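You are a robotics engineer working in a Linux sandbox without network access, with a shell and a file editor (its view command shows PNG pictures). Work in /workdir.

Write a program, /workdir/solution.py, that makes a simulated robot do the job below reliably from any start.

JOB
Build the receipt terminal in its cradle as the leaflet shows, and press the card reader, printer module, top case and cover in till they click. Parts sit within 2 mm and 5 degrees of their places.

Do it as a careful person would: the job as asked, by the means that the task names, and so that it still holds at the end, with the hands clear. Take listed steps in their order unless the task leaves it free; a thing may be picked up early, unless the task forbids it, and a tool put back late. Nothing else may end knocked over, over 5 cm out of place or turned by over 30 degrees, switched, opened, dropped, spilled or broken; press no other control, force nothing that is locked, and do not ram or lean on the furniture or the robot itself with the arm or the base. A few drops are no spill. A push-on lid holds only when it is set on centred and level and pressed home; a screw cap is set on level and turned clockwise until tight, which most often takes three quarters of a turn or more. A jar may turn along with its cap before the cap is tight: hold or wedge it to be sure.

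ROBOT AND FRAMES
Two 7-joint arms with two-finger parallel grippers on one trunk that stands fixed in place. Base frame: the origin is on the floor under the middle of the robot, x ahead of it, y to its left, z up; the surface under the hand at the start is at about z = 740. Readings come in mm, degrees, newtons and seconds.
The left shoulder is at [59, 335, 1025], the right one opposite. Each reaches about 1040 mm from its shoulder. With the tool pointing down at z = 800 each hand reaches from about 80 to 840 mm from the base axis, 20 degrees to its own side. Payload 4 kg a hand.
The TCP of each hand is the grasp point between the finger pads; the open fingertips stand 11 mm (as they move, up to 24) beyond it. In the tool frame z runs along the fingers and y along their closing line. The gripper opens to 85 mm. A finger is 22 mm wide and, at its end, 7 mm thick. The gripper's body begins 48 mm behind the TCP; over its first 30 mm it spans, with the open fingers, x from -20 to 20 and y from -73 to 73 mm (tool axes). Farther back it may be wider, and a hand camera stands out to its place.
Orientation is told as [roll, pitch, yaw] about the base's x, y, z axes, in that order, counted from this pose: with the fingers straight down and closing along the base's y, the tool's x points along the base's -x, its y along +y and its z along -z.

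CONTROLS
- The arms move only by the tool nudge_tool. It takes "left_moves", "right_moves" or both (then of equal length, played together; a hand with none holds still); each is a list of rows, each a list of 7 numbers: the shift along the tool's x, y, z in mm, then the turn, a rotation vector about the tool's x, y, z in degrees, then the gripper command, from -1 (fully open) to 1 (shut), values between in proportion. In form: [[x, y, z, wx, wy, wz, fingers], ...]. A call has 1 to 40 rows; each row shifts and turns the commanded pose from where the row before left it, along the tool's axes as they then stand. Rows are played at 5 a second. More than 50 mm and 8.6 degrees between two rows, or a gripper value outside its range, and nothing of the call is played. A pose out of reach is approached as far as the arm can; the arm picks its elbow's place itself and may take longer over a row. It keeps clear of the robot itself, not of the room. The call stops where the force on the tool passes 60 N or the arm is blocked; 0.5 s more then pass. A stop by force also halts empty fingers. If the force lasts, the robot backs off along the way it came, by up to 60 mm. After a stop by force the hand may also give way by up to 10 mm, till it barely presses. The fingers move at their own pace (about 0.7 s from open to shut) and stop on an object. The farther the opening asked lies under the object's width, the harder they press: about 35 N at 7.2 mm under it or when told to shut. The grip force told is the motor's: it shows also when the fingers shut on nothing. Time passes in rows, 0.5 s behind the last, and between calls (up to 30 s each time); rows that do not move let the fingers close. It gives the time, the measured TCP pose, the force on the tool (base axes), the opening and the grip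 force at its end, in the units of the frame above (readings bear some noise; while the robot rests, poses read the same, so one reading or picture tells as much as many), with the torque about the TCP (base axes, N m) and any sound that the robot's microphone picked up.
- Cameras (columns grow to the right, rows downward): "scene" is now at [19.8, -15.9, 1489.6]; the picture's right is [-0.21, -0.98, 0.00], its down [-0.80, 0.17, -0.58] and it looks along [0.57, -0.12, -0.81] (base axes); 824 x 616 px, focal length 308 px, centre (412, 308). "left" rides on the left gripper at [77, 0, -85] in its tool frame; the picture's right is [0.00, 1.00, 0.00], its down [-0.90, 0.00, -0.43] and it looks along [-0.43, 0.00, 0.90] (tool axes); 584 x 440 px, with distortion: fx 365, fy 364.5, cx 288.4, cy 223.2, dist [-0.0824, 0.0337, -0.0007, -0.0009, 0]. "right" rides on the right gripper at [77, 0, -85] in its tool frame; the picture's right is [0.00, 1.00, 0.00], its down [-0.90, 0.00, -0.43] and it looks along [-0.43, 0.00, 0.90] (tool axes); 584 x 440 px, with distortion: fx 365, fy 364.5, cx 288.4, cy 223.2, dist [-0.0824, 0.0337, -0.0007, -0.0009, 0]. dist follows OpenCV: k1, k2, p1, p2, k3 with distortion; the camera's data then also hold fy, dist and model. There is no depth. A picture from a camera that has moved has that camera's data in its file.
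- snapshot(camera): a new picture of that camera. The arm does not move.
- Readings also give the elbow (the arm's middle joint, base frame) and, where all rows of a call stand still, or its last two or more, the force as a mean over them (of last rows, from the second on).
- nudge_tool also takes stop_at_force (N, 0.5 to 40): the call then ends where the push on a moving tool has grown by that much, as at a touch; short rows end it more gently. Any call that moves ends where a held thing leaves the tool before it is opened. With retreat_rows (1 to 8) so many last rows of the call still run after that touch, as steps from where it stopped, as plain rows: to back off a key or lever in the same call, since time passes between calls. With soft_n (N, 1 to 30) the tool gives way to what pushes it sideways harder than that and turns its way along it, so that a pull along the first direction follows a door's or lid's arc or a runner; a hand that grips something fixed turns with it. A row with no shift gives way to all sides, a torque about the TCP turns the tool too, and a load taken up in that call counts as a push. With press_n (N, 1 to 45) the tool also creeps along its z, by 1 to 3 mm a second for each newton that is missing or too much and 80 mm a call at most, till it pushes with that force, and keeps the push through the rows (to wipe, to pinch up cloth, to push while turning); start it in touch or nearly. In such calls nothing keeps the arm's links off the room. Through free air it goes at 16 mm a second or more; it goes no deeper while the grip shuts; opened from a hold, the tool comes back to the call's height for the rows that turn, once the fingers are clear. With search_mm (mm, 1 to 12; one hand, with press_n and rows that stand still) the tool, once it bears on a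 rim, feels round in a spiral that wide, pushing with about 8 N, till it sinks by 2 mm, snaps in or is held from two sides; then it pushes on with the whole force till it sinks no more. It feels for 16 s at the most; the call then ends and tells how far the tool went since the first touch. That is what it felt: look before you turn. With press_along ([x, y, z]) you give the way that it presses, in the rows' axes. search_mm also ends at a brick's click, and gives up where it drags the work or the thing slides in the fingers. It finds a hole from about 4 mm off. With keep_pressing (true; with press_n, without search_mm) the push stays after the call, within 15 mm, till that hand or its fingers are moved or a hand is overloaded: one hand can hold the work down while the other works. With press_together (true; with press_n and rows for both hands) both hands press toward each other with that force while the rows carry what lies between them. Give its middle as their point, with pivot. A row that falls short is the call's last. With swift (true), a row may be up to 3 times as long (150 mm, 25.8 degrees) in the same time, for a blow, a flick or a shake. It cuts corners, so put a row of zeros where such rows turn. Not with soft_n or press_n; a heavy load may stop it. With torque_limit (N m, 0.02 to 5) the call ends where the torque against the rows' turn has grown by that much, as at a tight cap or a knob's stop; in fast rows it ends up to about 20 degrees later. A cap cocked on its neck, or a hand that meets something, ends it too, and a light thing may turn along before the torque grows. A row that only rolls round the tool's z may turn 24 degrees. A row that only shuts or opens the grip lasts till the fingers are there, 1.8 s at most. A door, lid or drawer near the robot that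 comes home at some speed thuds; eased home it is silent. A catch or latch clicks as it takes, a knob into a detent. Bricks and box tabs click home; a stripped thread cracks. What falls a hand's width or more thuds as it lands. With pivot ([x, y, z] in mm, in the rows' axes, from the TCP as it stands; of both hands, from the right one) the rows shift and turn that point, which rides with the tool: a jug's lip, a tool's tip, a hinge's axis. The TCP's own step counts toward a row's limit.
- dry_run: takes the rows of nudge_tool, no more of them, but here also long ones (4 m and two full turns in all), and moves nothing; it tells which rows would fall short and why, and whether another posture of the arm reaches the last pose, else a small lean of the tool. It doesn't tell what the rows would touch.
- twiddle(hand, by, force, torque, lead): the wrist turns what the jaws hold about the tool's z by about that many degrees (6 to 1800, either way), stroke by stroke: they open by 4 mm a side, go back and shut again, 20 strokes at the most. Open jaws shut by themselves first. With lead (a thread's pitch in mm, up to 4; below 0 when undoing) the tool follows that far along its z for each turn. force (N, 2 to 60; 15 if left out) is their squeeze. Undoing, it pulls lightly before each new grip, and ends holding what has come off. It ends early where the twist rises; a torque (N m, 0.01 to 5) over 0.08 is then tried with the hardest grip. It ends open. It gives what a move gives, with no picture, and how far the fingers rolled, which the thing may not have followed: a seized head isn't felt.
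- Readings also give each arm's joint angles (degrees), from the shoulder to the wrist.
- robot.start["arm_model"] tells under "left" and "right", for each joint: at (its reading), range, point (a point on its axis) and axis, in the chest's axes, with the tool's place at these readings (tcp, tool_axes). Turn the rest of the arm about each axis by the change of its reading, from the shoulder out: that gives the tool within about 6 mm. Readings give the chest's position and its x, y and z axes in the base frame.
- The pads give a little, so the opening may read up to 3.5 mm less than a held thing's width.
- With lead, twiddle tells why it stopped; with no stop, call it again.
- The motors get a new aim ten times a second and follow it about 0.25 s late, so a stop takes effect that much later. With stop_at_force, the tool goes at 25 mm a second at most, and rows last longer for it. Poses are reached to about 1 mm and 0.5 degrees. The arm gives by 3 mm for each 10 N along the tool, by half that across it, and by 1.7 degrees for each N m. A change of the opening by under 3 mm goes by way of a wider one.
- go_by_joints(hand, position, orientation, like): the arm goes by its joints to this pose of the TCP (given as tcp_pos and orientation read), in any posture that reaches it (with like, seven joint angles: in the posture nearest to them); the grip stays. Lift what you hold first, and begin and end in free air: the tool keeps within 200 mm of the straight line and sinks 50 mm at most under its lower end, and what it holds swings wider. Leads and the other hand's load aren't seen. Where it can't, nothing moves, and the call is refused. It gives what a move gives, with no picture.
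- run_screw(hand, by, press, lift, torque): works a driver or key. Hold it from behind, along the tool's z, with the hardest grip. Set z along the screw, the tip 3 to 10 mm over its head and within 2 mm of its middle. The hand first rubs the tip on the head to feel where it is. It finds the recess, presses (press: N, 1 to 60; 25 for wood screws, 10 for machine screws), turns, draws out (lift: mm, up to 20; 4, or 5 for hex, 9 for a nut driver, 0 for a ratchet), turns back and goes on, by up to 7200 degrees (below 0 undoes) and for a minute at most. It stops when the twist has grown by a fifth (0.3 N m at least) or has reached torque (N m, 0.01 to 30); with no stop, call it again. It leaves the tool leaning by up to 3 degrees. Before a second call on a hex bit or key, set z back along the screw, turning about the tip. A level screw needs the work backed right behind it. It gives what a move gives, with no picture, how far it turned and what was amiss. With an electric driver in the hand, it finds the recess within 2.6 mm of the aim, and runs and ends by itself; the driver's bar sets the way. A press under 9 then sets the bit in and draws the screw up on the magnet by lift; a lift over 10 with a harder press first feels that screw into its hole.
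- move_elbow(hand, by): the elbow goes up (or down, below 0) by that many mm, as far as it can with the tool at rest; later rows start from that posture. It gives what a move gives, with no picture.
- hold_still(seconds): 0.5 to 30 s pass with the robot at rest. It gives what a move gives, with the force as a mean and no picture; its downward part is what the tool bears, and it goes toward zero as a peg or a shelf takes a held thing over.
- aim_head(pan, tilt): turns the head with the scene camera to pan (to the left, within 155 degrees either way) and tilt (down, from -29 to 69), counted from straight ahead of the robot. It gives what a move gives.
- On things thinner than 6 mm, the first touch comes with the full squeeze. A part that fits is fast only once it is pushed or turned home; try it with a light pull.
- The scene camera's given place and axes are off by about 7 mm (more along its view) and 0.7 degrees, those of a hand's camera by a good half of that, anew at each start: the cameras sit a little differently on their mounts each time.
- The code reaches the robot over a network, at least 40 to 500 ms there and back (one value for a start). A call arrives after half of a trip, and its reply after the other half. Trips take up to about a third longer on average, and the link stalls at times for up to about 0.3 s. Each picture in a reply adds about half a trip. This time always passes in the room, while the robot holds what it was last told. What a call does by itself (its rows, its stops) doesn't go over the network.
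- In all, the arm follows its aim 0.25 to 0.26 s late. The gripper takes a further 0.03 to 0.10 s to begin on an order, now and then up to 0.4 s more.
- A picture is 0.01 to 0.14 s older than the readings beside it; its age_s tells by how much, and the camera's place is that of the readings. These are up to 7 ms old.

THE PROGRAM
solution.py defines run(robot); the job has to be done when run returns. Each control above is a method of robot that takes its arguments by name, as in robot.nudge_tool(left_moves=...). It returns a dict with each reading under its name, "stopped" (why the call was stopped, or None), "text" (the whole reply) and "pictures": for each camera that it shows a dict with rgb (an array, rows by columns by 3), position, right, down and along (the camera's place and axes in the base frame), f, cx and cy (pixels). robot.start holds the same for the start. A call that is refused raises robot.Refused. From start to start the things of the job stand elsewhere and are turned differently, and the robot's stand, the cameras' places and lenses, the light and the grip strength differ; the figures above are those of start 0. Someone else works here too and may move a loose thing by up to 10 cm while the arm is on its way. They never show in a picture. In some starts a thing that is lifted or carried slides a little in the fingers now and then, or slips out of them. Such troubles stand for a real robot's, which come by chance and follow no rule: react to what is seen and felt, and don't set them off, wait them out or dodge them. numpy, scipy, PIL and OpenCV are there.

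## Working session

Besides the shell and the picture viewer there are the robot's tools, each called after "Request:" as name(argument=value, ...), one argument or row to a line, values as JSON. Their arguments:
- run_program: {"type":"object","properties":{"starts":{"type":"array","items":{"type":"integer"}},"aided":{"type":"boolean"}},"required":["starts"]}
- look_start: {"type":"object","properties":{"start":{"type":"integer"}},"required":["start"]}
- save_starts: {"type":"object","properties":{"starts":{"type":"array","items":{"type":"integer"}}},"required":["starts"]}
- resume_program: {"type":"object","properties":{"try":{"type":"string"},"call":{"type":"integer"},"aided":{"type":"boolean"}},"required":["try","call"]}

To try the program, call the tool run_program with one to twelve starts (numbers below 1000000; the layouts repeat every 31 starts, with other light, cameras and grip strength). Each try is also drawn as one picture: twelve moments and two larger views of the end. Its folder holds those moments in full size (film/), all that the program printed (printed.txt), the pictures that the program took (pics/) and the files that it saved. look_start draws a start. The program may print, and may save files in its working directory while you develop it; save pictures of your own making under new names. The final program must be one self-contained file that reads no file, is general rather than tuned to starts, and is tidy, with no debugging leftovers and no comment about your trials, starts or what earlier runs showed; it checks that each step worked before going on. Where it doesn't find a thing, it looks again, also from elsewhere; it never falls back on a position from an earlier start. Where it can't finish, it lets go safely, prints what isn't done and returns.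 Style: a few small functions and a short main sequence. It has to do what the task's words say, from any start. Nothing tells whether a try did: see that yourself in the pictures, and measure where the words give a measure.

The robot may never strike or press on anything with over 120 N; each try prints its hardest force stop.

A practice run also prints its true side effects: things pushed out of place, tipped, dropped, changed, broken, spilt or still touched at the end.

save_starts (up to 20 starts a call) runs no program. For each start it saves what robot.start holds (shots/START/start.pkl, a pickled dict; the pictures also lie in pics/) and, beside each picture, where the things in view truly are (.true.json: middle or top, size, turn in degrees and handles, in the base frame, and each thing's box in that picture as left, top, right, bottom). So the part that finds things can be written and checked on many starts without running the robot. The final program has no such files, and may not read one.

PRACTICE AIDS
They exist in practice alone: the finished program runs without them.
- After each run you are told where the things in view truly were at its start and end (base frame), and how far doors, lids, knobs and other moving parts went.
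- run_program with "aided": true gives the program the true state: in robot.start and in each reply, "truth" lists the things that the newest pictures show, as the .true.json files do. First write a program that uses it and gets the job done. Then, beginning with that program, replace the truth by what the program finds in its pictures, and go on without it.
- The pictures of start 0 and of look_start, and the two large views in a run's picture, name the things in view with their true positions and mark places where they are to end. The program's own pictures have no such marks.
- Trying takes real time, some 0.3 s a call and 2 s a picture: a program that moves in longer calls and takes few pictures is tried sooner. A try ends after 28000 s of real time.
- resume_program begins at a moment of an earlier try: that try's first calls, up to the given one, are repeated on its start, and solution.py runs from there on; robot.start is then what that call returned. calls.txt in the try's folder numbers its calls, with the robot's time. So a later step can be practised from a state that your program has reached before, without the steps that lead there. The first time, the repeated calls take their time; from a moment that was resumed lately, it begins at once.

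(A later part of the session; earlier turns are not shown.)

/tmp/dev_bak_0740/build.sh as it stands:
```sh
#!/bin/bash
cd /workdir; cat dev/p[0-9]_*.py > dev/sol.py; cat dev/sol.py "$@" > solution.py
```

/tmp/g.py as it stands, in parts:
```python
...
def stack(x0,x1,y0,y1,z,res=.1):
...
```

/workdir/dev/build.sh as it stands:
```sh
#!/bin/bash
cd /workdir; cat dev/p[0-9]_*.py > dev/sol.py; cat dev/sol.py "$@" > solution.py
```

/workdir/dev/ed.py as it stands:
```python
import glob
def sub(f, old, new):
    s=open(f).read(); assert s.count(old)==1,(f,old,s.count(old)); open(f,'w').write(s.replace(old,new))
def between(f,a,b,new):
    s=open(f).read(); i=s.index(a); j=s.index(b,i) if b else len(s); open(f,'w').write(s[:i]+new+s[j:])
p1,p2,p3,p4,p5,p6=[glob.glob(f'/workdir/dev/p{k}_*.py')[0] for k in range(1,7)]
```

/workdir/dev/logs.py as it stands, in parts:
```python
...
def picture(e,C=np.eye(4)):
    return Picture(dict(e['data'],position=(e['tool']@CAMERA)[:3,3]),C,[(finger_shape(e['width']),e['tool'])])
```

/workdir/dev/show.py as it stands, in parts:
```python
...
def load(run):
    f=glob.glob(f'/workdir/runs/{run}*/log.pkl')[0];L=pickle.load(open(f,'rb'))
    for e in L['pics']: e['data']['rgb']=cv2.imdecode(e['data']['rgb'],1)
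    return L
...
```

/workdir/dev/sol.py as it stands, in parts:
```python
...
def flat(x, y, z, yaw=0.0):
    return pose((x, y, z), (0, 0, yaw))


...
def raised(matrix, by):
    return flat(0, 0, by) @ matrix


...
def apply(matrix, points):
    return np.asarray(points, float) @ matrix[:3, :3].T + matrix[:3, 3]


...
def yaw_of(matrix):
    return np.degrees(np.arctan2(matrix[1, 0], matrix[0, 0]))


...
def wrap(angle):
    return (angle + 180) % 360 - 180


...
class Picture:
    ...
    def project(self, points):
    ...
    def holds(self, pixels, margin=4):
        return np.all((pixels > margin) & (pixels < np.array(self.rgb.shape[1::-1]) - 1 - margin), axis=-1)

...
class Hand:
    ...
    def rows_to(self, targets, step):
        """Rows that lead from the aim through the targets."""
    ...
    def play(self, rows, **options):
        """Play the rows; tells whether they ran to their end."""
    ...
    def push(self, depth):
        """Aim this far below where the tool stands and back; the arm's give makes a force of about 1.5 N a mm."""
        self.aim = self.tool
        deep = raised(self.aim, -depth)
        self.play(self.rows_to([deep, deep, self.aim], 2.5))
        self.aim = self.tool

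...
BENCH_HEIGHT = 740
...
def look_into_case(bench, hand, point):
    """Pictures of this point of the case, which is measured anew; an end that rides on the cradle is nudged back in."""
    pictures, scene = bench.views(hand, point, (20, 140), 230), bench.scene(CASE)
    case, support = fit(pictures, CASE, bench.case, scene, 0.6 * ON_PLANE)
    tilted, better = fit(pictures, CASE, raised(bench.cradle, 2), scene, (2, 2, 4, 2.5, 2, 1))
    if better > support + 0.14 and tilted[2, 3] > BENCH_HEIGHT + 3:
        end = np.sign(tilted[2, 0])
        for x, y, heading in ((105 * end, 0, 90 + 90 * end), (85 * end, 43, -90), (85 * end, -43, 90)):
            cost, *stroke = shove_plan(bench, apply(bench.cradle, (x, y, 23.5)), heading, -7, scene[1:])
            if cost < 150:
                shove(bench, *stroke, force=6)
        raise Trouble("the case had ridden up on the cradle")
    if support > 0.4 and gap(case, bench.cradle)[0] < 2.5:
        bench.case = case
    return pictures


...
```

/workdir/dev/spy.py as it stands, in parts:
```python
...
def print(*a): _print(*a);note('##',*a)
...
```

```bash
cd /workdir; cat > /tmp/e.py <<'EOF'
from ed import *
sub(p6,'''    if better > support + 0.14 and tilted[2, 3] > BENCH_HEIGHT + 3:''','''    if support < min(better - 0.14, 0.65) and tilted[2, 3] > BENCH_HEIGHT + 3:''')
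sub(p3,'''        """Aim this far below where the tool stands and back; the arm's give makes a force of about 1.5 N a mm."""
        self.aim = self.tool
        deep = raised(self.aim, -depth)
        self.play(self.rows_to([deep, deep, self.aim], 2.5))
''','''        """Aim this far below where the tool stands, then ease off; the arm's give makes about 1.5 N of each mm."""
        self.aim = self.tool
        self.play(self.rows_to([raised(self.aim, -by) for by in (depth, depth, 2)], 2.5))
''')
EOF
PYTHONPATH=dev python /tmp/e.py; bash dev/build.sh dev/spy.py; cat dev/drop.py
```

```text
# ======== development: let each part fall once, near its seat
_carry=Load.carry;DROPPED=set();RNG=None
def carry(load,goal,stop,spare=0):
    global RNG
    part,hand=load.part,load.hand
    RNG=RNG or np.random.default_rng(int(abs(hand.tool[0,3])*1000)%9973)
    if part.name not in DROPPED and goal[2,3]>745:
        DROPPED.add(part.name);h=load.bench.carry_height(part)
        hand.move(raised(hand.aim,max(h-load.where()[2,3],0)),step=15)
        a=RNG.uniform(0,2*np.pi);u=np.array([np.cos(a)*.5,np.sin(a),0]);r=RNG.uniform(0,45)
        at=pose(u*r)@raised(goal,h-goal[2,3])@pose(turn=(RNG.normal(0,3),RNG.normal(0,3),RNG.normal(0,r/2)))
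        if not hand.reaches(load.tool_for(at)): at=pose(u*r*.3)@raised(goal,h-goal[2,3])
        load.bench.travel(hand,load.tool_for(at))
        hand.grip(hand.width+7);hand.opening=hand.width
        note('## DROP',part.name,round(r));raise Trouble('dropped on purpose')
    return _carry(load,goal,stop,spare)
Load.carry=carry
```

Request:
run_program(
  starts=[111,112,113,114,115,116,117,118,119,120,121,122],
)

```text
start 111: the program ran to its end; ended at 638 s after 361 calls; force stops 0; side effects: none; picture: runs/035_start111/film.png
truly, at the start (base frame, mm): green battery middle [529.0, 94.0, 749.0], turned 123.0 degrees; main board middle [565.0, 175.0, 757.0], turned -88.0 degrees; keypad middle [422.0, -166.0, 746.0], turned -39.0 degrees; display middle [558.0, -186.0, 745.0], turned -131.0 degrees; small paper roll middle [530.0, 308.0, 755.0], turned -147.0 degrees; card reader middle [368.0, -38.0, 745.0], turned 74.0 degrees; terminal printer module middle [718.0, 140.0, 756.0], turned -157.0 degrees; top case middle [511.0, -345.0, 756.0], turned -79.0 degrees; printer cover middle [683.0, -269.0, 757.0], turned 120.0 degrees; board rest middle [565.0, 175.0, 747.0], turned 0.0 degrees; bottom case middle [595.0, -40.0, 765.0], turned -90.0 degrees
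truly, at the end (base frame, mm): keypad middle [527.0, -40.0, 782.0], turned -90.0 degrees; display middle [591.0, -40.0, 781.0], turned 90.0 degrees; small paper roll middle [673.0, -40.0, 770.0], turned 90.0 degrees; terminal printer module middle [664.0, -40.0, 767.0], turned -90.0 degrees; top case middle [559.0, -40.0, 786.0], turned -90.0 degrees; printer cover middle [664.0, -40.0, 788.0], turned -90.0 degrees; module nest middle [555.0, -575.0, 750.0], turned -86.0 degrees; board rest middle [565.0, 175.0, 747.0], turned 0.0 degrees; bare printer module middle [678.0, -620.0, 756.0], turned 82.0 degrees; roll rest middle [700.0, 230.0, 744.0], turned 0.0 degrees
The terminal is built.

start 112: the program ran to its end; ended at 656 s after 369 calls; force stops 0; side effects: none; picture: runs/035_start112/film.png
truly, at the start (base frame, mm): green battery middle [621.0, 35.0, 749.0], turned 89.0 degrees; main board middle [615.0, 138.0, 757.0], turned -89.0 degrees; keypad middle [510.0, -230.0, 746.0], turned 32.0 degrees; display middle [640.0, -230.0, 745.0], turned -50.0 degrees; small paper roll middle [706.0, 135.0, 755.0], turned -61.0 degrees; card reader middle [562.0, 228.0, 745.0], turned -85.0 degrees; terminal printer module middle [778.0, 54.0, 756.0], turned -93.0 degrees; top case middle [480.0, -382.0, 756.0], turned 64.0 degrees; printer cover middle [647.0, -368.0, 757.0], turned -120.0 degrees; bottom case middle [645.0, -90.0, 765.0], turned -90.0 degrees
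truly, at the end (base frame, mm): keypad middle [577.0, -91.0, 782.0], turned -90.0 degrees; display middle [643.0, -90.0, 781.0], turned -90.0 degrees; small paper roll middle [723.0, -90.0, 770.0], turned -90.0 degrees; terminal printer module middle [715.0, -90.0, 767.0], turned -90.0 degrees; top case middle [610.0, -90.0, 786.0], turned -90.0 degrees; printer cover middle [715.0, -90.0, 788.0], turned -90.0 degrees; module nest middle [605.0, -625.0, 750.0], turned -86.0 degrees; board rest middle [616.0, 139.0, 747.0], turned -1.0 degrees
The terminal is built.

start 113: the program ran to its end; ended at 726 s after 377 calls; force stops 0; side effects: none; picture: runs/035_start113/film.png
truly, at the start (base frame, mm): green battery middle [597.0, 308.0, 749.0], turned -73.0 degrees; main board middle [581.0, 133.0, 757.0], turned -73.0 degrees; keypad middle [569.0, -129.0, 746.0], turned 173.0 degrees; display middle [709.0, -132.0, 745.0], turned -100.0 degrees; small paper roll middle [696.0, 356.0, 755.0], turned 36.0 degrees; card reader middle [531.0, -16.0, 745.0], turned 99.0 degrees; terminal printer module middle [708.0, 215.0, 756.0], turned 171.0 degrees; top case middle [631.0, -305.0, 756.0], turned -79.0 degrees; printer cover middle [806.0, -156.0, 757.0], turned -79.0 degrees; bottom case middle [695.0, 10.0, 765.0], turned -90.0 degrees; board rest middle [581.0, 133.0, 747.0], turned 15.0 degrees
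truly, at the end (base frame, mm): keypad middle [628.0, 11.0, 782.0], turned -90.0 degrees; display middle [692.0, 11.0, 781.0], turned -90.0 degrees; small paper roll middle [774.0, 11.0, 770.0], turned 90.0 degrees; terminal printer module middle [765.0, 11.0, 767.0], turned -90.0 degrees; top case middle [660.0, 11.0, 786.0], turned -90.0 degrees; printer cover middle [765.0, 11.0, 788.0], turned -90.0 degrees; module nest middle [655.0, -525.0, 750.0], turned -86.0 degrees; board rest middle [581.0, 133.0, 747.0], turned 15.0 degrees
The terminal is built.

start 114: the program ran to its end; ended at 781 s after 459 calls; force stops 0; side effects: none; picture: runs/035_start114/film.png
truly, at the start (base frame, mm): green battery middle [634.0, 87.0, 749.0], turned -68.0 degrees; main board middle [618.0, 208.0, 757.0], turned -117.0 degrees; keypad middle [438.0, -58.0, 746.0], turned 174.0 degrees; display middle [549.0, -170.0, 745.0], turned -62.0 degrees; small paper roll middle [451.0, 24.0, 755.0], turned 61.0 degrees; card reader middle [758.0, 323.0, 745.0], turned -21.0 degrees; terminal printer module middle [768.0, 119.0, 756.0], turned 146.0 degrees; top case middle [585.0, -304.0, 756.0], turned 83.0 degrees; printer cover middle [767.0, -162.0, 757.0], turned -88.0 degrees; board rest middle [618.0, 208.0, 747.0], turned -29.0 degrees; bottom case middle [645.0, -40.0, 765.0], turned -90.0 degrees
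truly, at the end (base frame, mm): keypad middle [577.0, -40.0, 782.0], turned -90.0 degrees; display middle [642.0, -40.0, 781.0], turned -90.0 degrees; small paper roll middle [723.0, -40.0, 770.0], turned 90.0 degrees; top case middle [609.0, -40.0, 786.0], turned -90.0 degrees; printer cover middle [714.0, -40.0, 788.0], turned -90.0 degrees; module nest middle [605.0, -575.0, 750.0], turned -86.0 degrees; board rest middle [618.0, 208.0, 747.0], turned -29.0 degrees; bare printer module middle [728.0, -620.0, 756.0], turned 82.0 degrees
Starting again: the keypad has slipped out.
The terminal is built.

start 115: the program ran to its end; ended at 1062 s after 525 calls; force stops 0; side effects: none; picture: runs/035_start115/film.png
truly, at the start (base frame, mm): green battery middle [684.0, 41.0, 749.0], turned 160.0 degrees; main board middle [565.0, 64.0, 757.0], turned -125.0 degrees; keypad middle [431.0, -206.0, 746.0], turned 174.0 degrees; display middle [665.0, -225.0, 745.0], turned -93.0 degrees; small paper roll middle [702.0, 241.0, 755.0], turned -59.0 degrees; card reader middle [575.0, -290.0, 745.0], turned 77.0 degrees; terminal printer module middle [582.0, 245.0, 756.0], turned 167.0 degrees; top case middle [667.0, -411.0, 756.0], turned -167.0 degrees; printer cover middle [763.0, -246.0, 757.0], turned -170.0 degrees; module nest middle [605.0, -625.0, 750.0], turned -86.0 degrees
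truly, at the end (base frame, mm): keypad middle [578.0, -90.0, 782.0], turned -90.0 degrees; display middle [643.0, -90.0, 781.0], turned -90.0 degrees; top case middle [610.0, -90.0, 786.0], turned -90.0 degrees; printer cover middle [715.0, -90.0, 788.0], turned -90.0 degrees; module nest middle [605.0, -625.0, 750.0], turned -86.0 degrees
Starting again: the card reader has slipped out.
Starting again: the top case is not where it was.
Starting again: the top case has slipped out.
The terminal is built.

start 116: the program ran to its end; ended at 779 s after 408 calls; force stops 0; side effects: none; picture: runs/035_start116/film.png
truly, at the start (base frame, mm): green battery middle [809.0, 197.0, 749.0], turned -102.0 degrees; main board middle [565.0, 137.0, 757.0], turned -97.0 degrees; keypad middle [528.0, -214.0, 746.0], turned -35.0 degrees; display middle [395.0, -11.0, 745.0], turned -148.0 degrees; small paper roll middle [496.0, 47.0, 755.0], turned 58.0 degrees; card reader middle [709.0, 267.0, 745.0], turned -155.0 degrees; terminal printer module middle [691.0, 65.0, 756.0], turned 13.0 degrees; top case middle [515.0, -356.0, 756.0], turned 132.0 degrees; printer cover middle [701.0, -213.0, 757.0], turned 90.0 degrees; bottom case middle [595.0, -90.0, 765.0], turned -90.0 degrees; board rest middle [565.0, 137.0, 747.0], turned -9.0 degrees; roll rest middle [700.0, 180.0, 744.0], turned 0.0 degrees
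truly, at the end (base frame, mm): keypad middle [526.0, -89.0, 782.0], turned -90.0 degrees; display middle [591.0, -89.0, 781.0], turned 90.0 degrees; small paper roll middle [672.0, -89.0, 770.0], turned -90.0 degrees; terminal printer module middle [664.0, -89.0, 767.0], turned -90.0 degrees; top case middle [559.0, -89.0, 786.0], turned -90.0 degrees; printer cover middle [664.0, -89.0, 788.0], turned -90.0 degrees; module nest middle [555.0, -625.0, 750.0], turned -86.0 degrees; board rest middle [565.0, 137.0, 747.0], turned -9.0 degrees; bare printer module middle [678.0, -670.0, 756.0], turned 82.0 degrees; bottom case middle [594.0, -89.0, 765.0], turned -90.0 degrees
The terminal is built.

start 117: the program ran to its end; ended at 825 s after 483 calls; force stops 0; side effects: none; picture: runs/035_start117/film.png
truly, at the start (base frame, mm): green battery middle [757.0, -157.0, 749.0], turned 21.0 degrees; main board middle [505.0, 100.0, 757.0], turned -57.0 degrees; keypad middle [485.0, -159.0, 746.0], turned 86.0 degrees; display middle [656.0, -150.0, 745.0], turned -69.0 degrees; small paper roll middle [641.0, 82.0, 755.0], turned 145.0 degrees; card reader middle [478.0, -78.0, 745.0], turned -155.0 degrees; terminal printer module middle [697.0, 317.0, 756.0], turned 149.0 degrees; top case middle [604.0, -298.0, 756.0], turned 53.0 degrees; printer cover middle [741.0, -298.0, 757.0], turned 94.0 degrees; bottom case middle [645.0, -40.0, 765.0], turned -90.0 degrees; module nest middle [605.0, -575.0, 750.0], turned -86.0 degrees
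truly, at the end (base frame, mm): keypad middle [577.0, -40.0, 782.0], turned -90.0 degrees; display middle [642.0, -40.0, 781.0], turned -90.0 degrees; top case middle [609.0, -40.0, 786.0], turned -90.0 degrees; printer cover middle [714.0, -39.0, 788.0], turned -90.0 degrees; module nest middle [605.0, -575.0, 750.0], turned -86.0 degrees; board rest middle [505.0, 100.0, 747.0], turned 31.0 degrees; bare printer module middle [728.0, -620.0, 756.0], turned 82.0 degrees
The terminal is built.

start 118: the program ran to its end; ended at 780 s after 428 calls; force stops 0; side effects: none; picture: runs/035_start118/film.png
truly, at the start (base frame, mm): green battery middle [743.0, 119.0, 749.0], turned 1.0 degrees; main board middle [565.0, 175.0, 757.0], turned -88.0 degrees; keypad middle [571.0, -195.0, 746.0], turned 139.0 degrees; display middle [441.0, -197.0, 745.0], turned 53.0 degrees; small paper roll middle [605.0, 80.0, 755.0], turned -50.0 degrees; card reader middle [684.0, 66.0, 745.0], turned 57.0 degrees; terminal printer module middle [578.0, 301.0, 756.0], turned -118.0 degrees; top case middle [621.0, -337.0, 756.0], turned 76.0 degrees; printer cover middle [707.0, -167.0, 757.0], turned -83.0 degrees; board rest middle [565.0, 175.0, 747.0], turned 0.0 degrees; bottom case middle [595.0, -40.0, 765.0], turned -90.0 degrees; roll rest middle [700.0, 230.0, 744.0], turned 0.0 degrees
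truly, at the end (base frame, mm): keypad middle [528.0, -39.0, 782.0], turned -90.0 degrees; display middle [593.0, -39.0, 781.0], turned 90.0 degrees; small paper roll middle [674.0, -39.0, 770.0], turned 90.0 degrees; terminal printer module middle [665.0, -39.0, 767.0], turned -90.0 degrees; top case middle [560.0, -39.0, 786.0], turned -90.0 degrees; printer cover middle [665.0, -39.0, 788.0], turned -90.0 degrees; module nest middle [555.0, -575.0, 750.0], turned -86.0 degrees; board rest middle [565.0, 175.0, 747.0], turned 0.0 degrees; bare printer module middle [678.0, -620.0, 756.0], turned 82.0 degrees; roll rest middle [700.0, 230.0, 744.0], turned 0.0 degrees
Starting again: the paper roll is not in the fingers.
The terminal is built.

start 119: the program ran to its end; ended at 852 s after 402 calls; force stops 0; side effects: none; picture: runs/035_start119/film.png
truly, at the start (base frame, mm): green battery middle [561.0, -48.0, 749.0], turned 120.0 degrees; main board middle [606.0, 277.0, 757.0], turned -91.0 degrees; keypad middle [594.0, 180.0, 746.0], turned 33.0 degrees; display middle [673.0, -75.0, 745.0], turned -92.0 degrees; small paper roll middle [717.0, 402.0, 755.0], turned 159.0 degrees; card reader middle [378.0, 148.0, 745.0], turned 7.0 degrees; terminal printer module middle [776.0, 201.0, 756.0], turned 141.0 degrees; top case middle [505.0, -252.0, 756.0], turned 6.0 degrees; printer cover middle [699.0, -228.0, 757.0], turned -36.0 degrees; board rest middle [606.0, 277.0, 747.0], turned -3.0 degrees; roll rest middle [750.0, 330.0, 744.0], turned 0.0 degrees; bottom case middle [645.0, 60.0, 765.0], turned -90.0 degrees
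truly, at the end (base frame, mm): keypad middle [577.0, 61.0, 782.0], turned -90.0 degrees; display middle [642.0, 61.0, 781.0], turned 90.0 degrees; small paper roll middle [724.0, 61.0, 770.0], turned 90.0 degrees; terminal printer module middle [715.0, 61.0, 767.0], turned -90.0 degrees; top case middle [610.0, 61.0, 786.0], turned -90.0 degrees; printer cover middle [715.0, 61.0, 788.0], turned -90.0 degrees; module nest middle [605.0, -475.0, 750.0], turned -86.0 degrees; board rest middle [606.0, 277.0, 747.0], turned -3.0 degrees; bare printer module middle [728.0, -520.0, 756.0], turned 82.0 degrees; roll rest middle [750.0, 330.0, 744.0], turned 0.0 degrees
The terminal is built.

start 120: the program ran to its end; ended at 1020 s after 534 calls; force stops 0; side effects: none; picture: runs/035_start120/film.png
truly, at the start (base frame, mm): green battery middle [623.0, 276.0, 749.0], turned -125.0 degrees; main board middle [571.0, 165.0, 757.0], turned -79.0 degrees; keypad middle [368.0, 5.0, 746.0], turned 146.0 degrees; display middle [569.0, -177.0, 745.0], turned -124.0 degrees; small paper roll middle [402.0, 197.0, 755.0], turned 5.0 degrees; card reader middle [573.0, 81.0, 745.0], turned 31.0 degrees; terminal printer module middle [720.0, 94.0, 756.0], turned 5.0 degrees; top case middle [503.0, -329.0, 756.0], turned -104.0 degrees; printer cover middle [717.0, -158.0, 757.0], turned -126.0 degrees; board rest middle [571.0, 165.0, 747.0], turned 9.0 degrees; bottom case middle [595.0, -40.0, 765.0], turned -90.0 degrees; roll rest middle [700.0, 230.0, 744.0], turned 0.0 degrees
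truly, at the end (base frame, mm): keypad middle [526.0, -40.0, 782.0], turned -90.0 degrees; display middle [592.0, -39.0, 781.0], turned -91.0 degrees; small paper roll middle [673.0, -40.0, 770.0], turned 90.0 degrees; terminal printer module middle [664.0, -40.0, 767.0], turned -90.0 degrees; top case middle [559.0, -40.0, 786.0], turned -90.0 degrees; printer cover middle [664.0, -40.0, 788.0], turned -90.0 degrees; module nest middle [555.0, -575.0, 750.0], turned -86.0 degrees; board rest middle [571.0, 165.0, 747.0], turned 9.0 degrees; bare printer module middle [678.0, -620.0, 756.0], turned 82.0 degrees; roll rest middle [700.0, 230.0, 744.0], turned 0.0 degrees
Starting again: the printer module is not where it was.
Starting again: the printer module has slipped out.
Starting again: the cover has slipped out.
The terminal is built.

start 121: the program ran to its end; ended at 1045 s after 545 calls; force stops 0; side effects: none; picture: runs/035_start121/film.png
truly, at the start (base frame, mm): green battery middle [682.0, 265.0, 749.0], turned -168.0 degrees; main board middle [651.0, 144.0, 757.0], turned -103.0 degrees; keypad middle [556.0, -170.0, 746.0], turned -107.0 degrees; display middle [426.0, -66.0, 745.0], turned 122.0 degrees; small paper roll middle [511.0, -42.0, 755.0], turned 145.0 degrees; card reader middle [471.0, 92.0, 745.0], turned -166.0 degrees; terminal printer module middle [809.0, 86.0, 756.0], turned 113.0 degrees; top case middle [690.0, -384.0, 756.0], turned -22.0 degrees; printer cover middle [723.0, -225.0, 757.0], turned -133.0 degrees; board rest middle [651.0, 144.0, 747.0], turned -15.0 degrees; bottom case middle [695.0, -40.0, 765.0], turned -90.0 degrees; roll rest middle [800.0, 230.0, 744.0], turned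 0.0 degrees
truly, at the end (base frame, mm): main board middle [660.0, -40.0, 773.0], turned -90.0 degrees; keypad middle [627.0, -39.0, 782.0], turned -90.0 degrees; display middle [692.0, -39.0, 781.0], turned 90.0 degrees; small paper roll middle [773.0, -38.0, 770.0], turned -90.0 degrees; card reader middle [617.0, -39.0, 756.0], turned -90.0 degrees; terminal printer module middle [765.0, -39.0, 767.0], turned -90.0 degrees; top case middle [660.0, -39.0, 786.0], turned -90.0 degrees; printer cover middle [765.0, -39.0, 788.0], turned -90.0 degrees; module nest middle [655.0, -575.0, 750.0], turned -86.0 degrees; board rest middle [651.0, 144.0, 747.0], turned -15.0 degrees
Starting again: the display has slipped out.
Starting again: the display has slipped out.
Starting again: the cover is not in the fingers.
Starting again: the cover has slipped out.
The terminal is built.

start 122: the program ran to its end; ended at 832 s after 428 calls; force stops 0; side effects: none; picture: runs/035_start122/film.png
truly, at the start (base frame, mm): green battery middle [690.0, 79.0, 749.0], turned -130.0 degrees; main board middle [571.0, 194.0, 757.0], turned -71.0 degrees; keypad middle [530.0, -152.0, 746.0], turned -86.0 degrees; display middle [515.0, -13.0, 745.0], turned 59.0 degrees; small paper roll middle [506.0, 97.0, 755.0], turned 145.0 degrees; card reader middle [645.0, -156.0, 745.0], turned 0.0 degrees; terminal printer module middle [662.0, 328.0, 756.0], turned 4.0 degrees; top case middle [659.0, -363.0, 756.0], turned -165.0 degrees; printer cover middle [768.0, -211.0, 757.0], turned -71.0 degrees; bottom case middle [695.0, -40.0, 765.0], turned -90.0 degrees
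truly, at the end (base frame, mm): keypad middle [627.0, -40.0, 782.0], turned -90.0 degrees; display middle [692.0, -40.0, 781.0], turned -90.0 degrees; small paper roll middle [774.0, -40.0, 770.0], turned 90.0 degrees; top case middle [660.0, -40.0, 786.0], turned -90.0 degrees; printer cover middle [765.0, -40.0, 788.0], turned -90.0 degrees; module nest middle [655.0, -575.0, 750.0], turned -86.0 degrees; board rest middle [571.0, 194.0, 747.0], turned 17.0 degrees
The terminal is built.
```

```bash
cd /workdir; grep -n -A3 'close display' runs/035_start111/trace.txt | head; grep -n -B8 'close display' runs/035_start111/trace.txt | grep ' pic '; ls runs/035_start111 runs/035_start111/pics | head -30; cat dev/show.py; ls v | head -50
```

```text
285:close display [ 557.87 -186.67  740.      0.      0.    139.51] 0.87
286-## plan display right 0 Grip [ 0.   0.  -0.7] 1 [ 0. -0.  0.] [ 0. -0.  0.] seat
287-235 r 26 557.7 -186.5 824.3 | -0.1 0.1 139.3 F -0.1 0.9 -0.8 w 85.1  
288-237 pic 57 right [ 557.4 -186.3  824.1] F [0.25, -0.14, 0.08]
279-231 pic 55 right [ 570.9 -175.   858.2] F [0.09, 0.07, -0.11]
281-234 pic 56 right [ 540.4 -181.   858.8] F [-0.11, 0.04, 0.04]
282-   fit 60 pic 55 DISPLAY [-0.44 -0.38  0.    0.    0.    0.05] s 0.87
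283-   fit 61 pic 55 DISPLAY [0.44 0.38 0.   0.   0.   0.05] s 0.87
284-   fit 62 pic 55 DISPLAY [-0.  0.  0.  0.  0. -0.] s 0.87
runs/035_start111:
calls.txt
film
film.png
log.pkl
pics
printed.txt
solution.py
trace.txt

runs/035_start111/pics:
000_left.json
000_left.png
000_right.json
000_right.png
000_scene.json
000_scene.png
007_left.json
007_left.png
011_left.json
011_left.png
014_left.json
014_left.png
018_left.json
018_left.png
023_right.json
023_right.png
026_right.json
026_right.png
030_right.json
import sys; sys.path.insert(0,'/workdir/dev')
from logs import *
import sol
def load(run):
    f=glob.glob(f'/workdir/runs/{run}*/log.pkl')[0];L=pickle.load(open(f,'rb'))
    for e in L['pics']: e['data']['rgb']=cv2.imdecode(e['data']['rgb'],1)
    return L
def fitview(L,k,size=500,edges=True,half=None):
    f=L['fits'][k];e=L['pics'][f['pic']];p=picture(e,e['C'])
    return overlay(p,getattr(sol,f['shape']),f['where'],[(getattr(sol,a),b) for a,b in f['scene']],size,half,f"fit{k} pic{f['pic']} s{f['support']:.2f}",edges)
def picview(L,k,size=500,crop=440):
    im=L['pics'][k]['data']['rgb'][220-crop//2:220+crop//2,292-crop//2:292+crop//2][::-1,::-1]
    im=cv2.resize(im,(size,size),interpolation=cv2.INTER_CUBIC);cv2.putText(im,f'pic{k}',(4,16),0,.5,(255,255,0),1);return im
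if __name__=='__main__':
    L=load(sys.argv[1]);ims=[]
    for a in sys.argv[2:]:
        ims.append(fitview(L,int(a[1:])) if a[0]=='f' else fitview(L,int(a[1:]),edges=False) if a[0]=='g' else picview(L,int(a[1:]),crop=440 if a[0]=='p' else 300))
    sheet(ims,'/workdir/v/a.png',min(4,len(ims)) if len(ims)!=6 else 3)
a.png
b.png
c.png
d.png
e.png
f.png
g.png
h.png
i.png
```

```bash
cd /workdir; python dev/show.py 035_start111 q55 q56 q57; ls runs/035_start111/film; ls dev
```

```text
00_0s.png
01_24s.png
02_54s.png
03_79s.png
04_143s.png
05_179s.png
06_224s.png
07_284s.png
08_354s.png
09_420s.png
10_518s.png
11_638s.png
addcase.py
askew_cases.pkl
ba.py
ba18.pkl
base.py
build.sh
cam.py
data18.py
drop.py
drop_roll.py
ed.py
edges18.py
final.sh
fit18.py
intr18.py
joint18.pkl
joint18.py
lint.py
list.py
logs.py
mkresume.py
mont.py
nopush.py
offroll.py
old
p1_geometry.py
p2_vision.py
p3_motion.py
p4_find.py
p5_work.py
p6_handle.py
resume.py
show.py
showlog.py
sol.py
spy.py
sum.sh
t_aided.py
t_askew.py
t_detect.py
t_fine.py
t_hand.py
t_ncc.py
t_parts.py
t_plan.py
t_recheck.py
t_rough.py
t_seeds.py
t_survey.py
viz.py
x_draw.py
x_grip.py
x_lean.py
x_side.py
```

View /workdir/v/a.png

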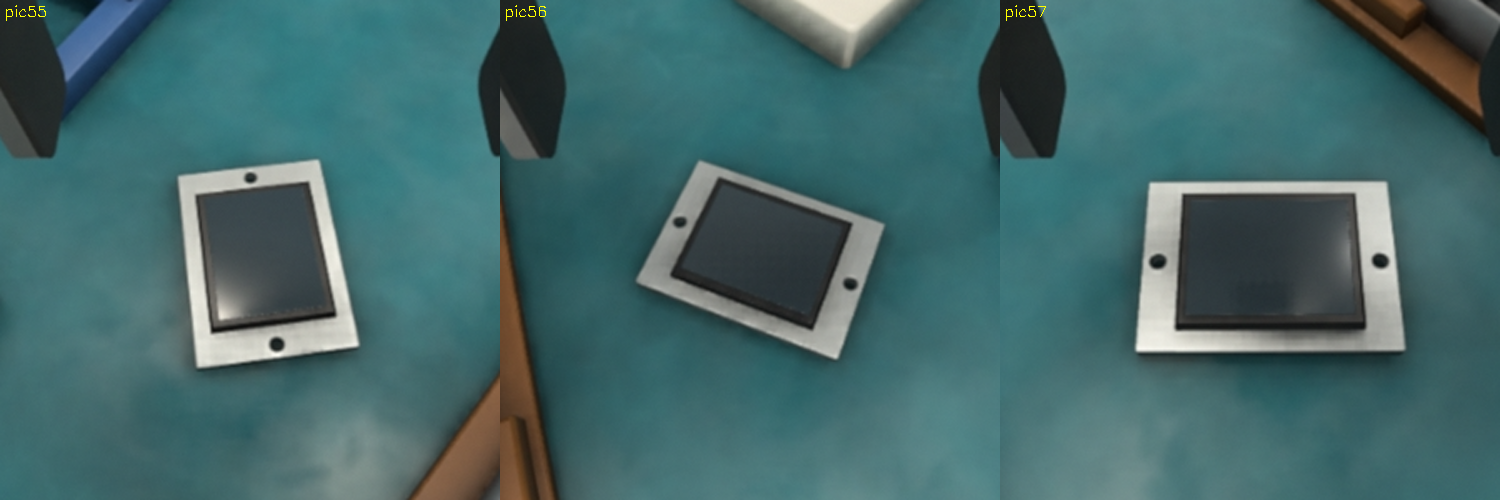

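View /workdir/runs/035_start111/film.png

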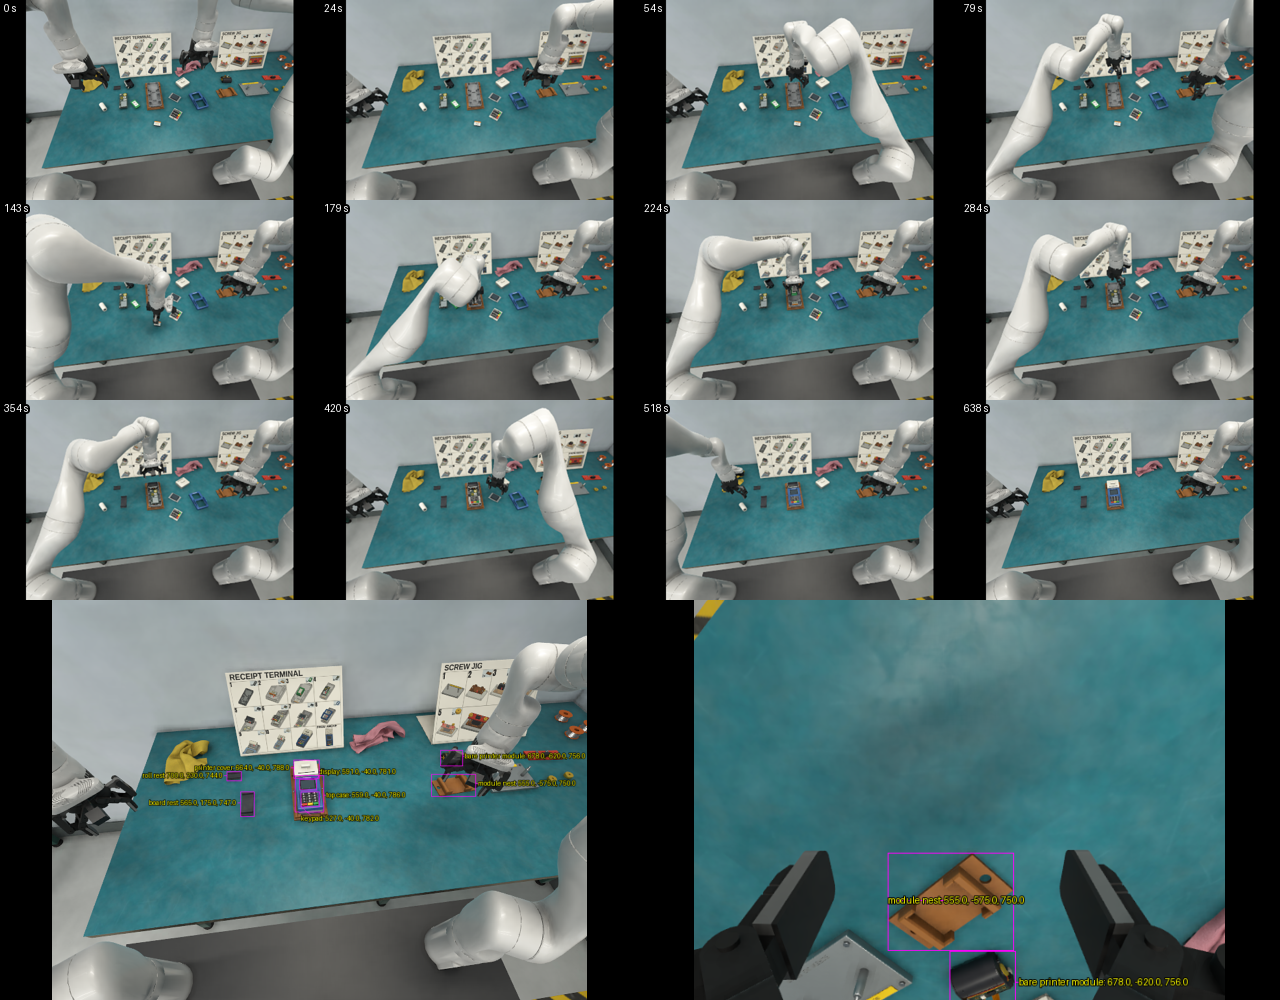

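```bash
cd /workdir; cat > /tmp/t.py <<'EOF'
import sys;sys.path.insert(0,'/workdir/dev')
from show import *
Y={99:-123,100:-78,101:-74,102:148,103:-143,104:-149,105:-6,106:-111,107:73,108:88,109:-141,110:68,111:-131,112:-50,113:-100,114:-62,115:-93,116:-148,117:-69,118:53,119:-92,120:-124,121:122,122:59}
acc={5.1:[],10:[]}
for s,y in Y.items():
    L=load(f'03[45]_start{s}')
    seen=set()
    for f in L['fits']:
        if f['shape']=='DISPLAY' and f['support']>.8 and abs(f['where'][2,3]-740)<.01 and f['pic'] not in seen:
            W=f['where']
            d=wrap(yaw_of(W)-(y+90))
            if abs(abs(d)-180)<4: W=W@flat(0,0,0,180)
            elif abs(d)>4: continue
            for k in (f['pic'],f['pic']+1):
                if k in seen or k>=len(L['pics']): continue
                e=L['pics'][k]
                if e['width']<84: continue
                seen.add(k);p=picture(e,e['C'])
                for z in acc:
                    g=np.stack(np.meshgrid(np.linspace(36,-36,432),np.linspace(46,-46,552),z,indexing='ij'),-1)[:,:,0]
                    px=p.project(apply(W,g))
                    if p.holds(px).all(): acc[z].append(cv2.remap(e['data']['rgb'].astype(np.float32),px.astype(np.float32),None,cv2.INTER_CUBIC))
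print([len(v) for v in acc.values()])
a=np.median(acc[10],0);b=np.median(acc[5.1],0)
ims=[a,np.clip((a-a[216,276])*6+128,0,255),np.clip((a-a[::-1,::-1])*6+128,0,255),b,np.clip((b-b[::-1,::-1])*4+128,0,255)]
ims.append(ims[0]*0)
cv2.imwrite('v/a.png',np.vstack([np.hstack(ims[:3]),np.hstack(ims[3:])])[...,::-1].astype(np.uint8))
EOF
python /tmp/t.py
```

```text
[61, 60]
```

View /workdir/v/a.png

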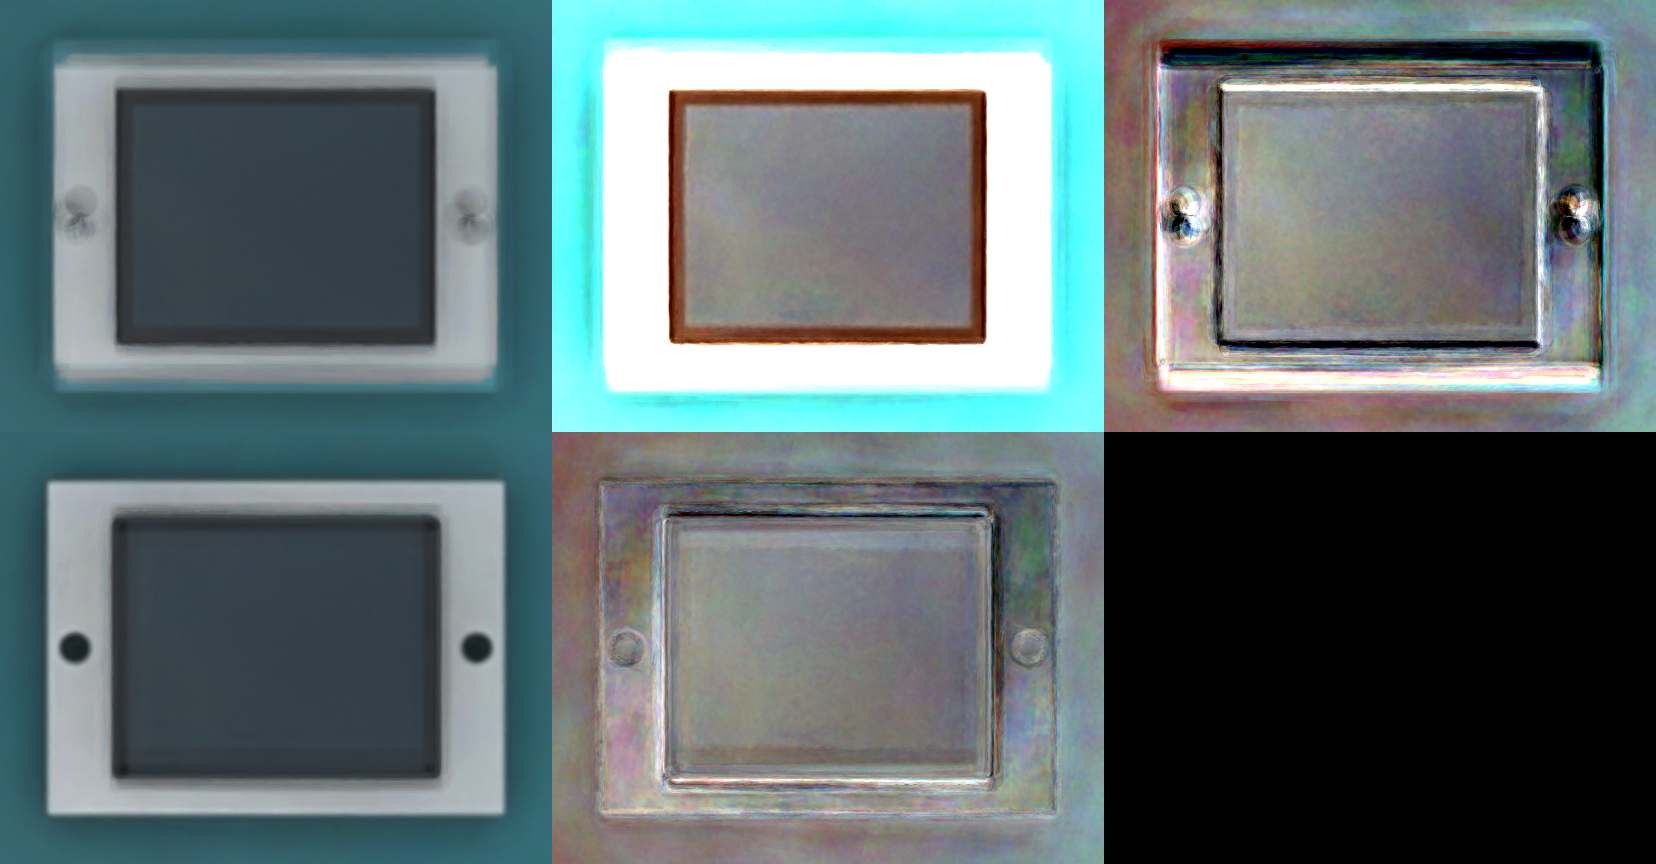

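```bash
cd /workdir; bash dev/build.sh dev/spy.py dev/drop.py
```

```text
(no output)
```

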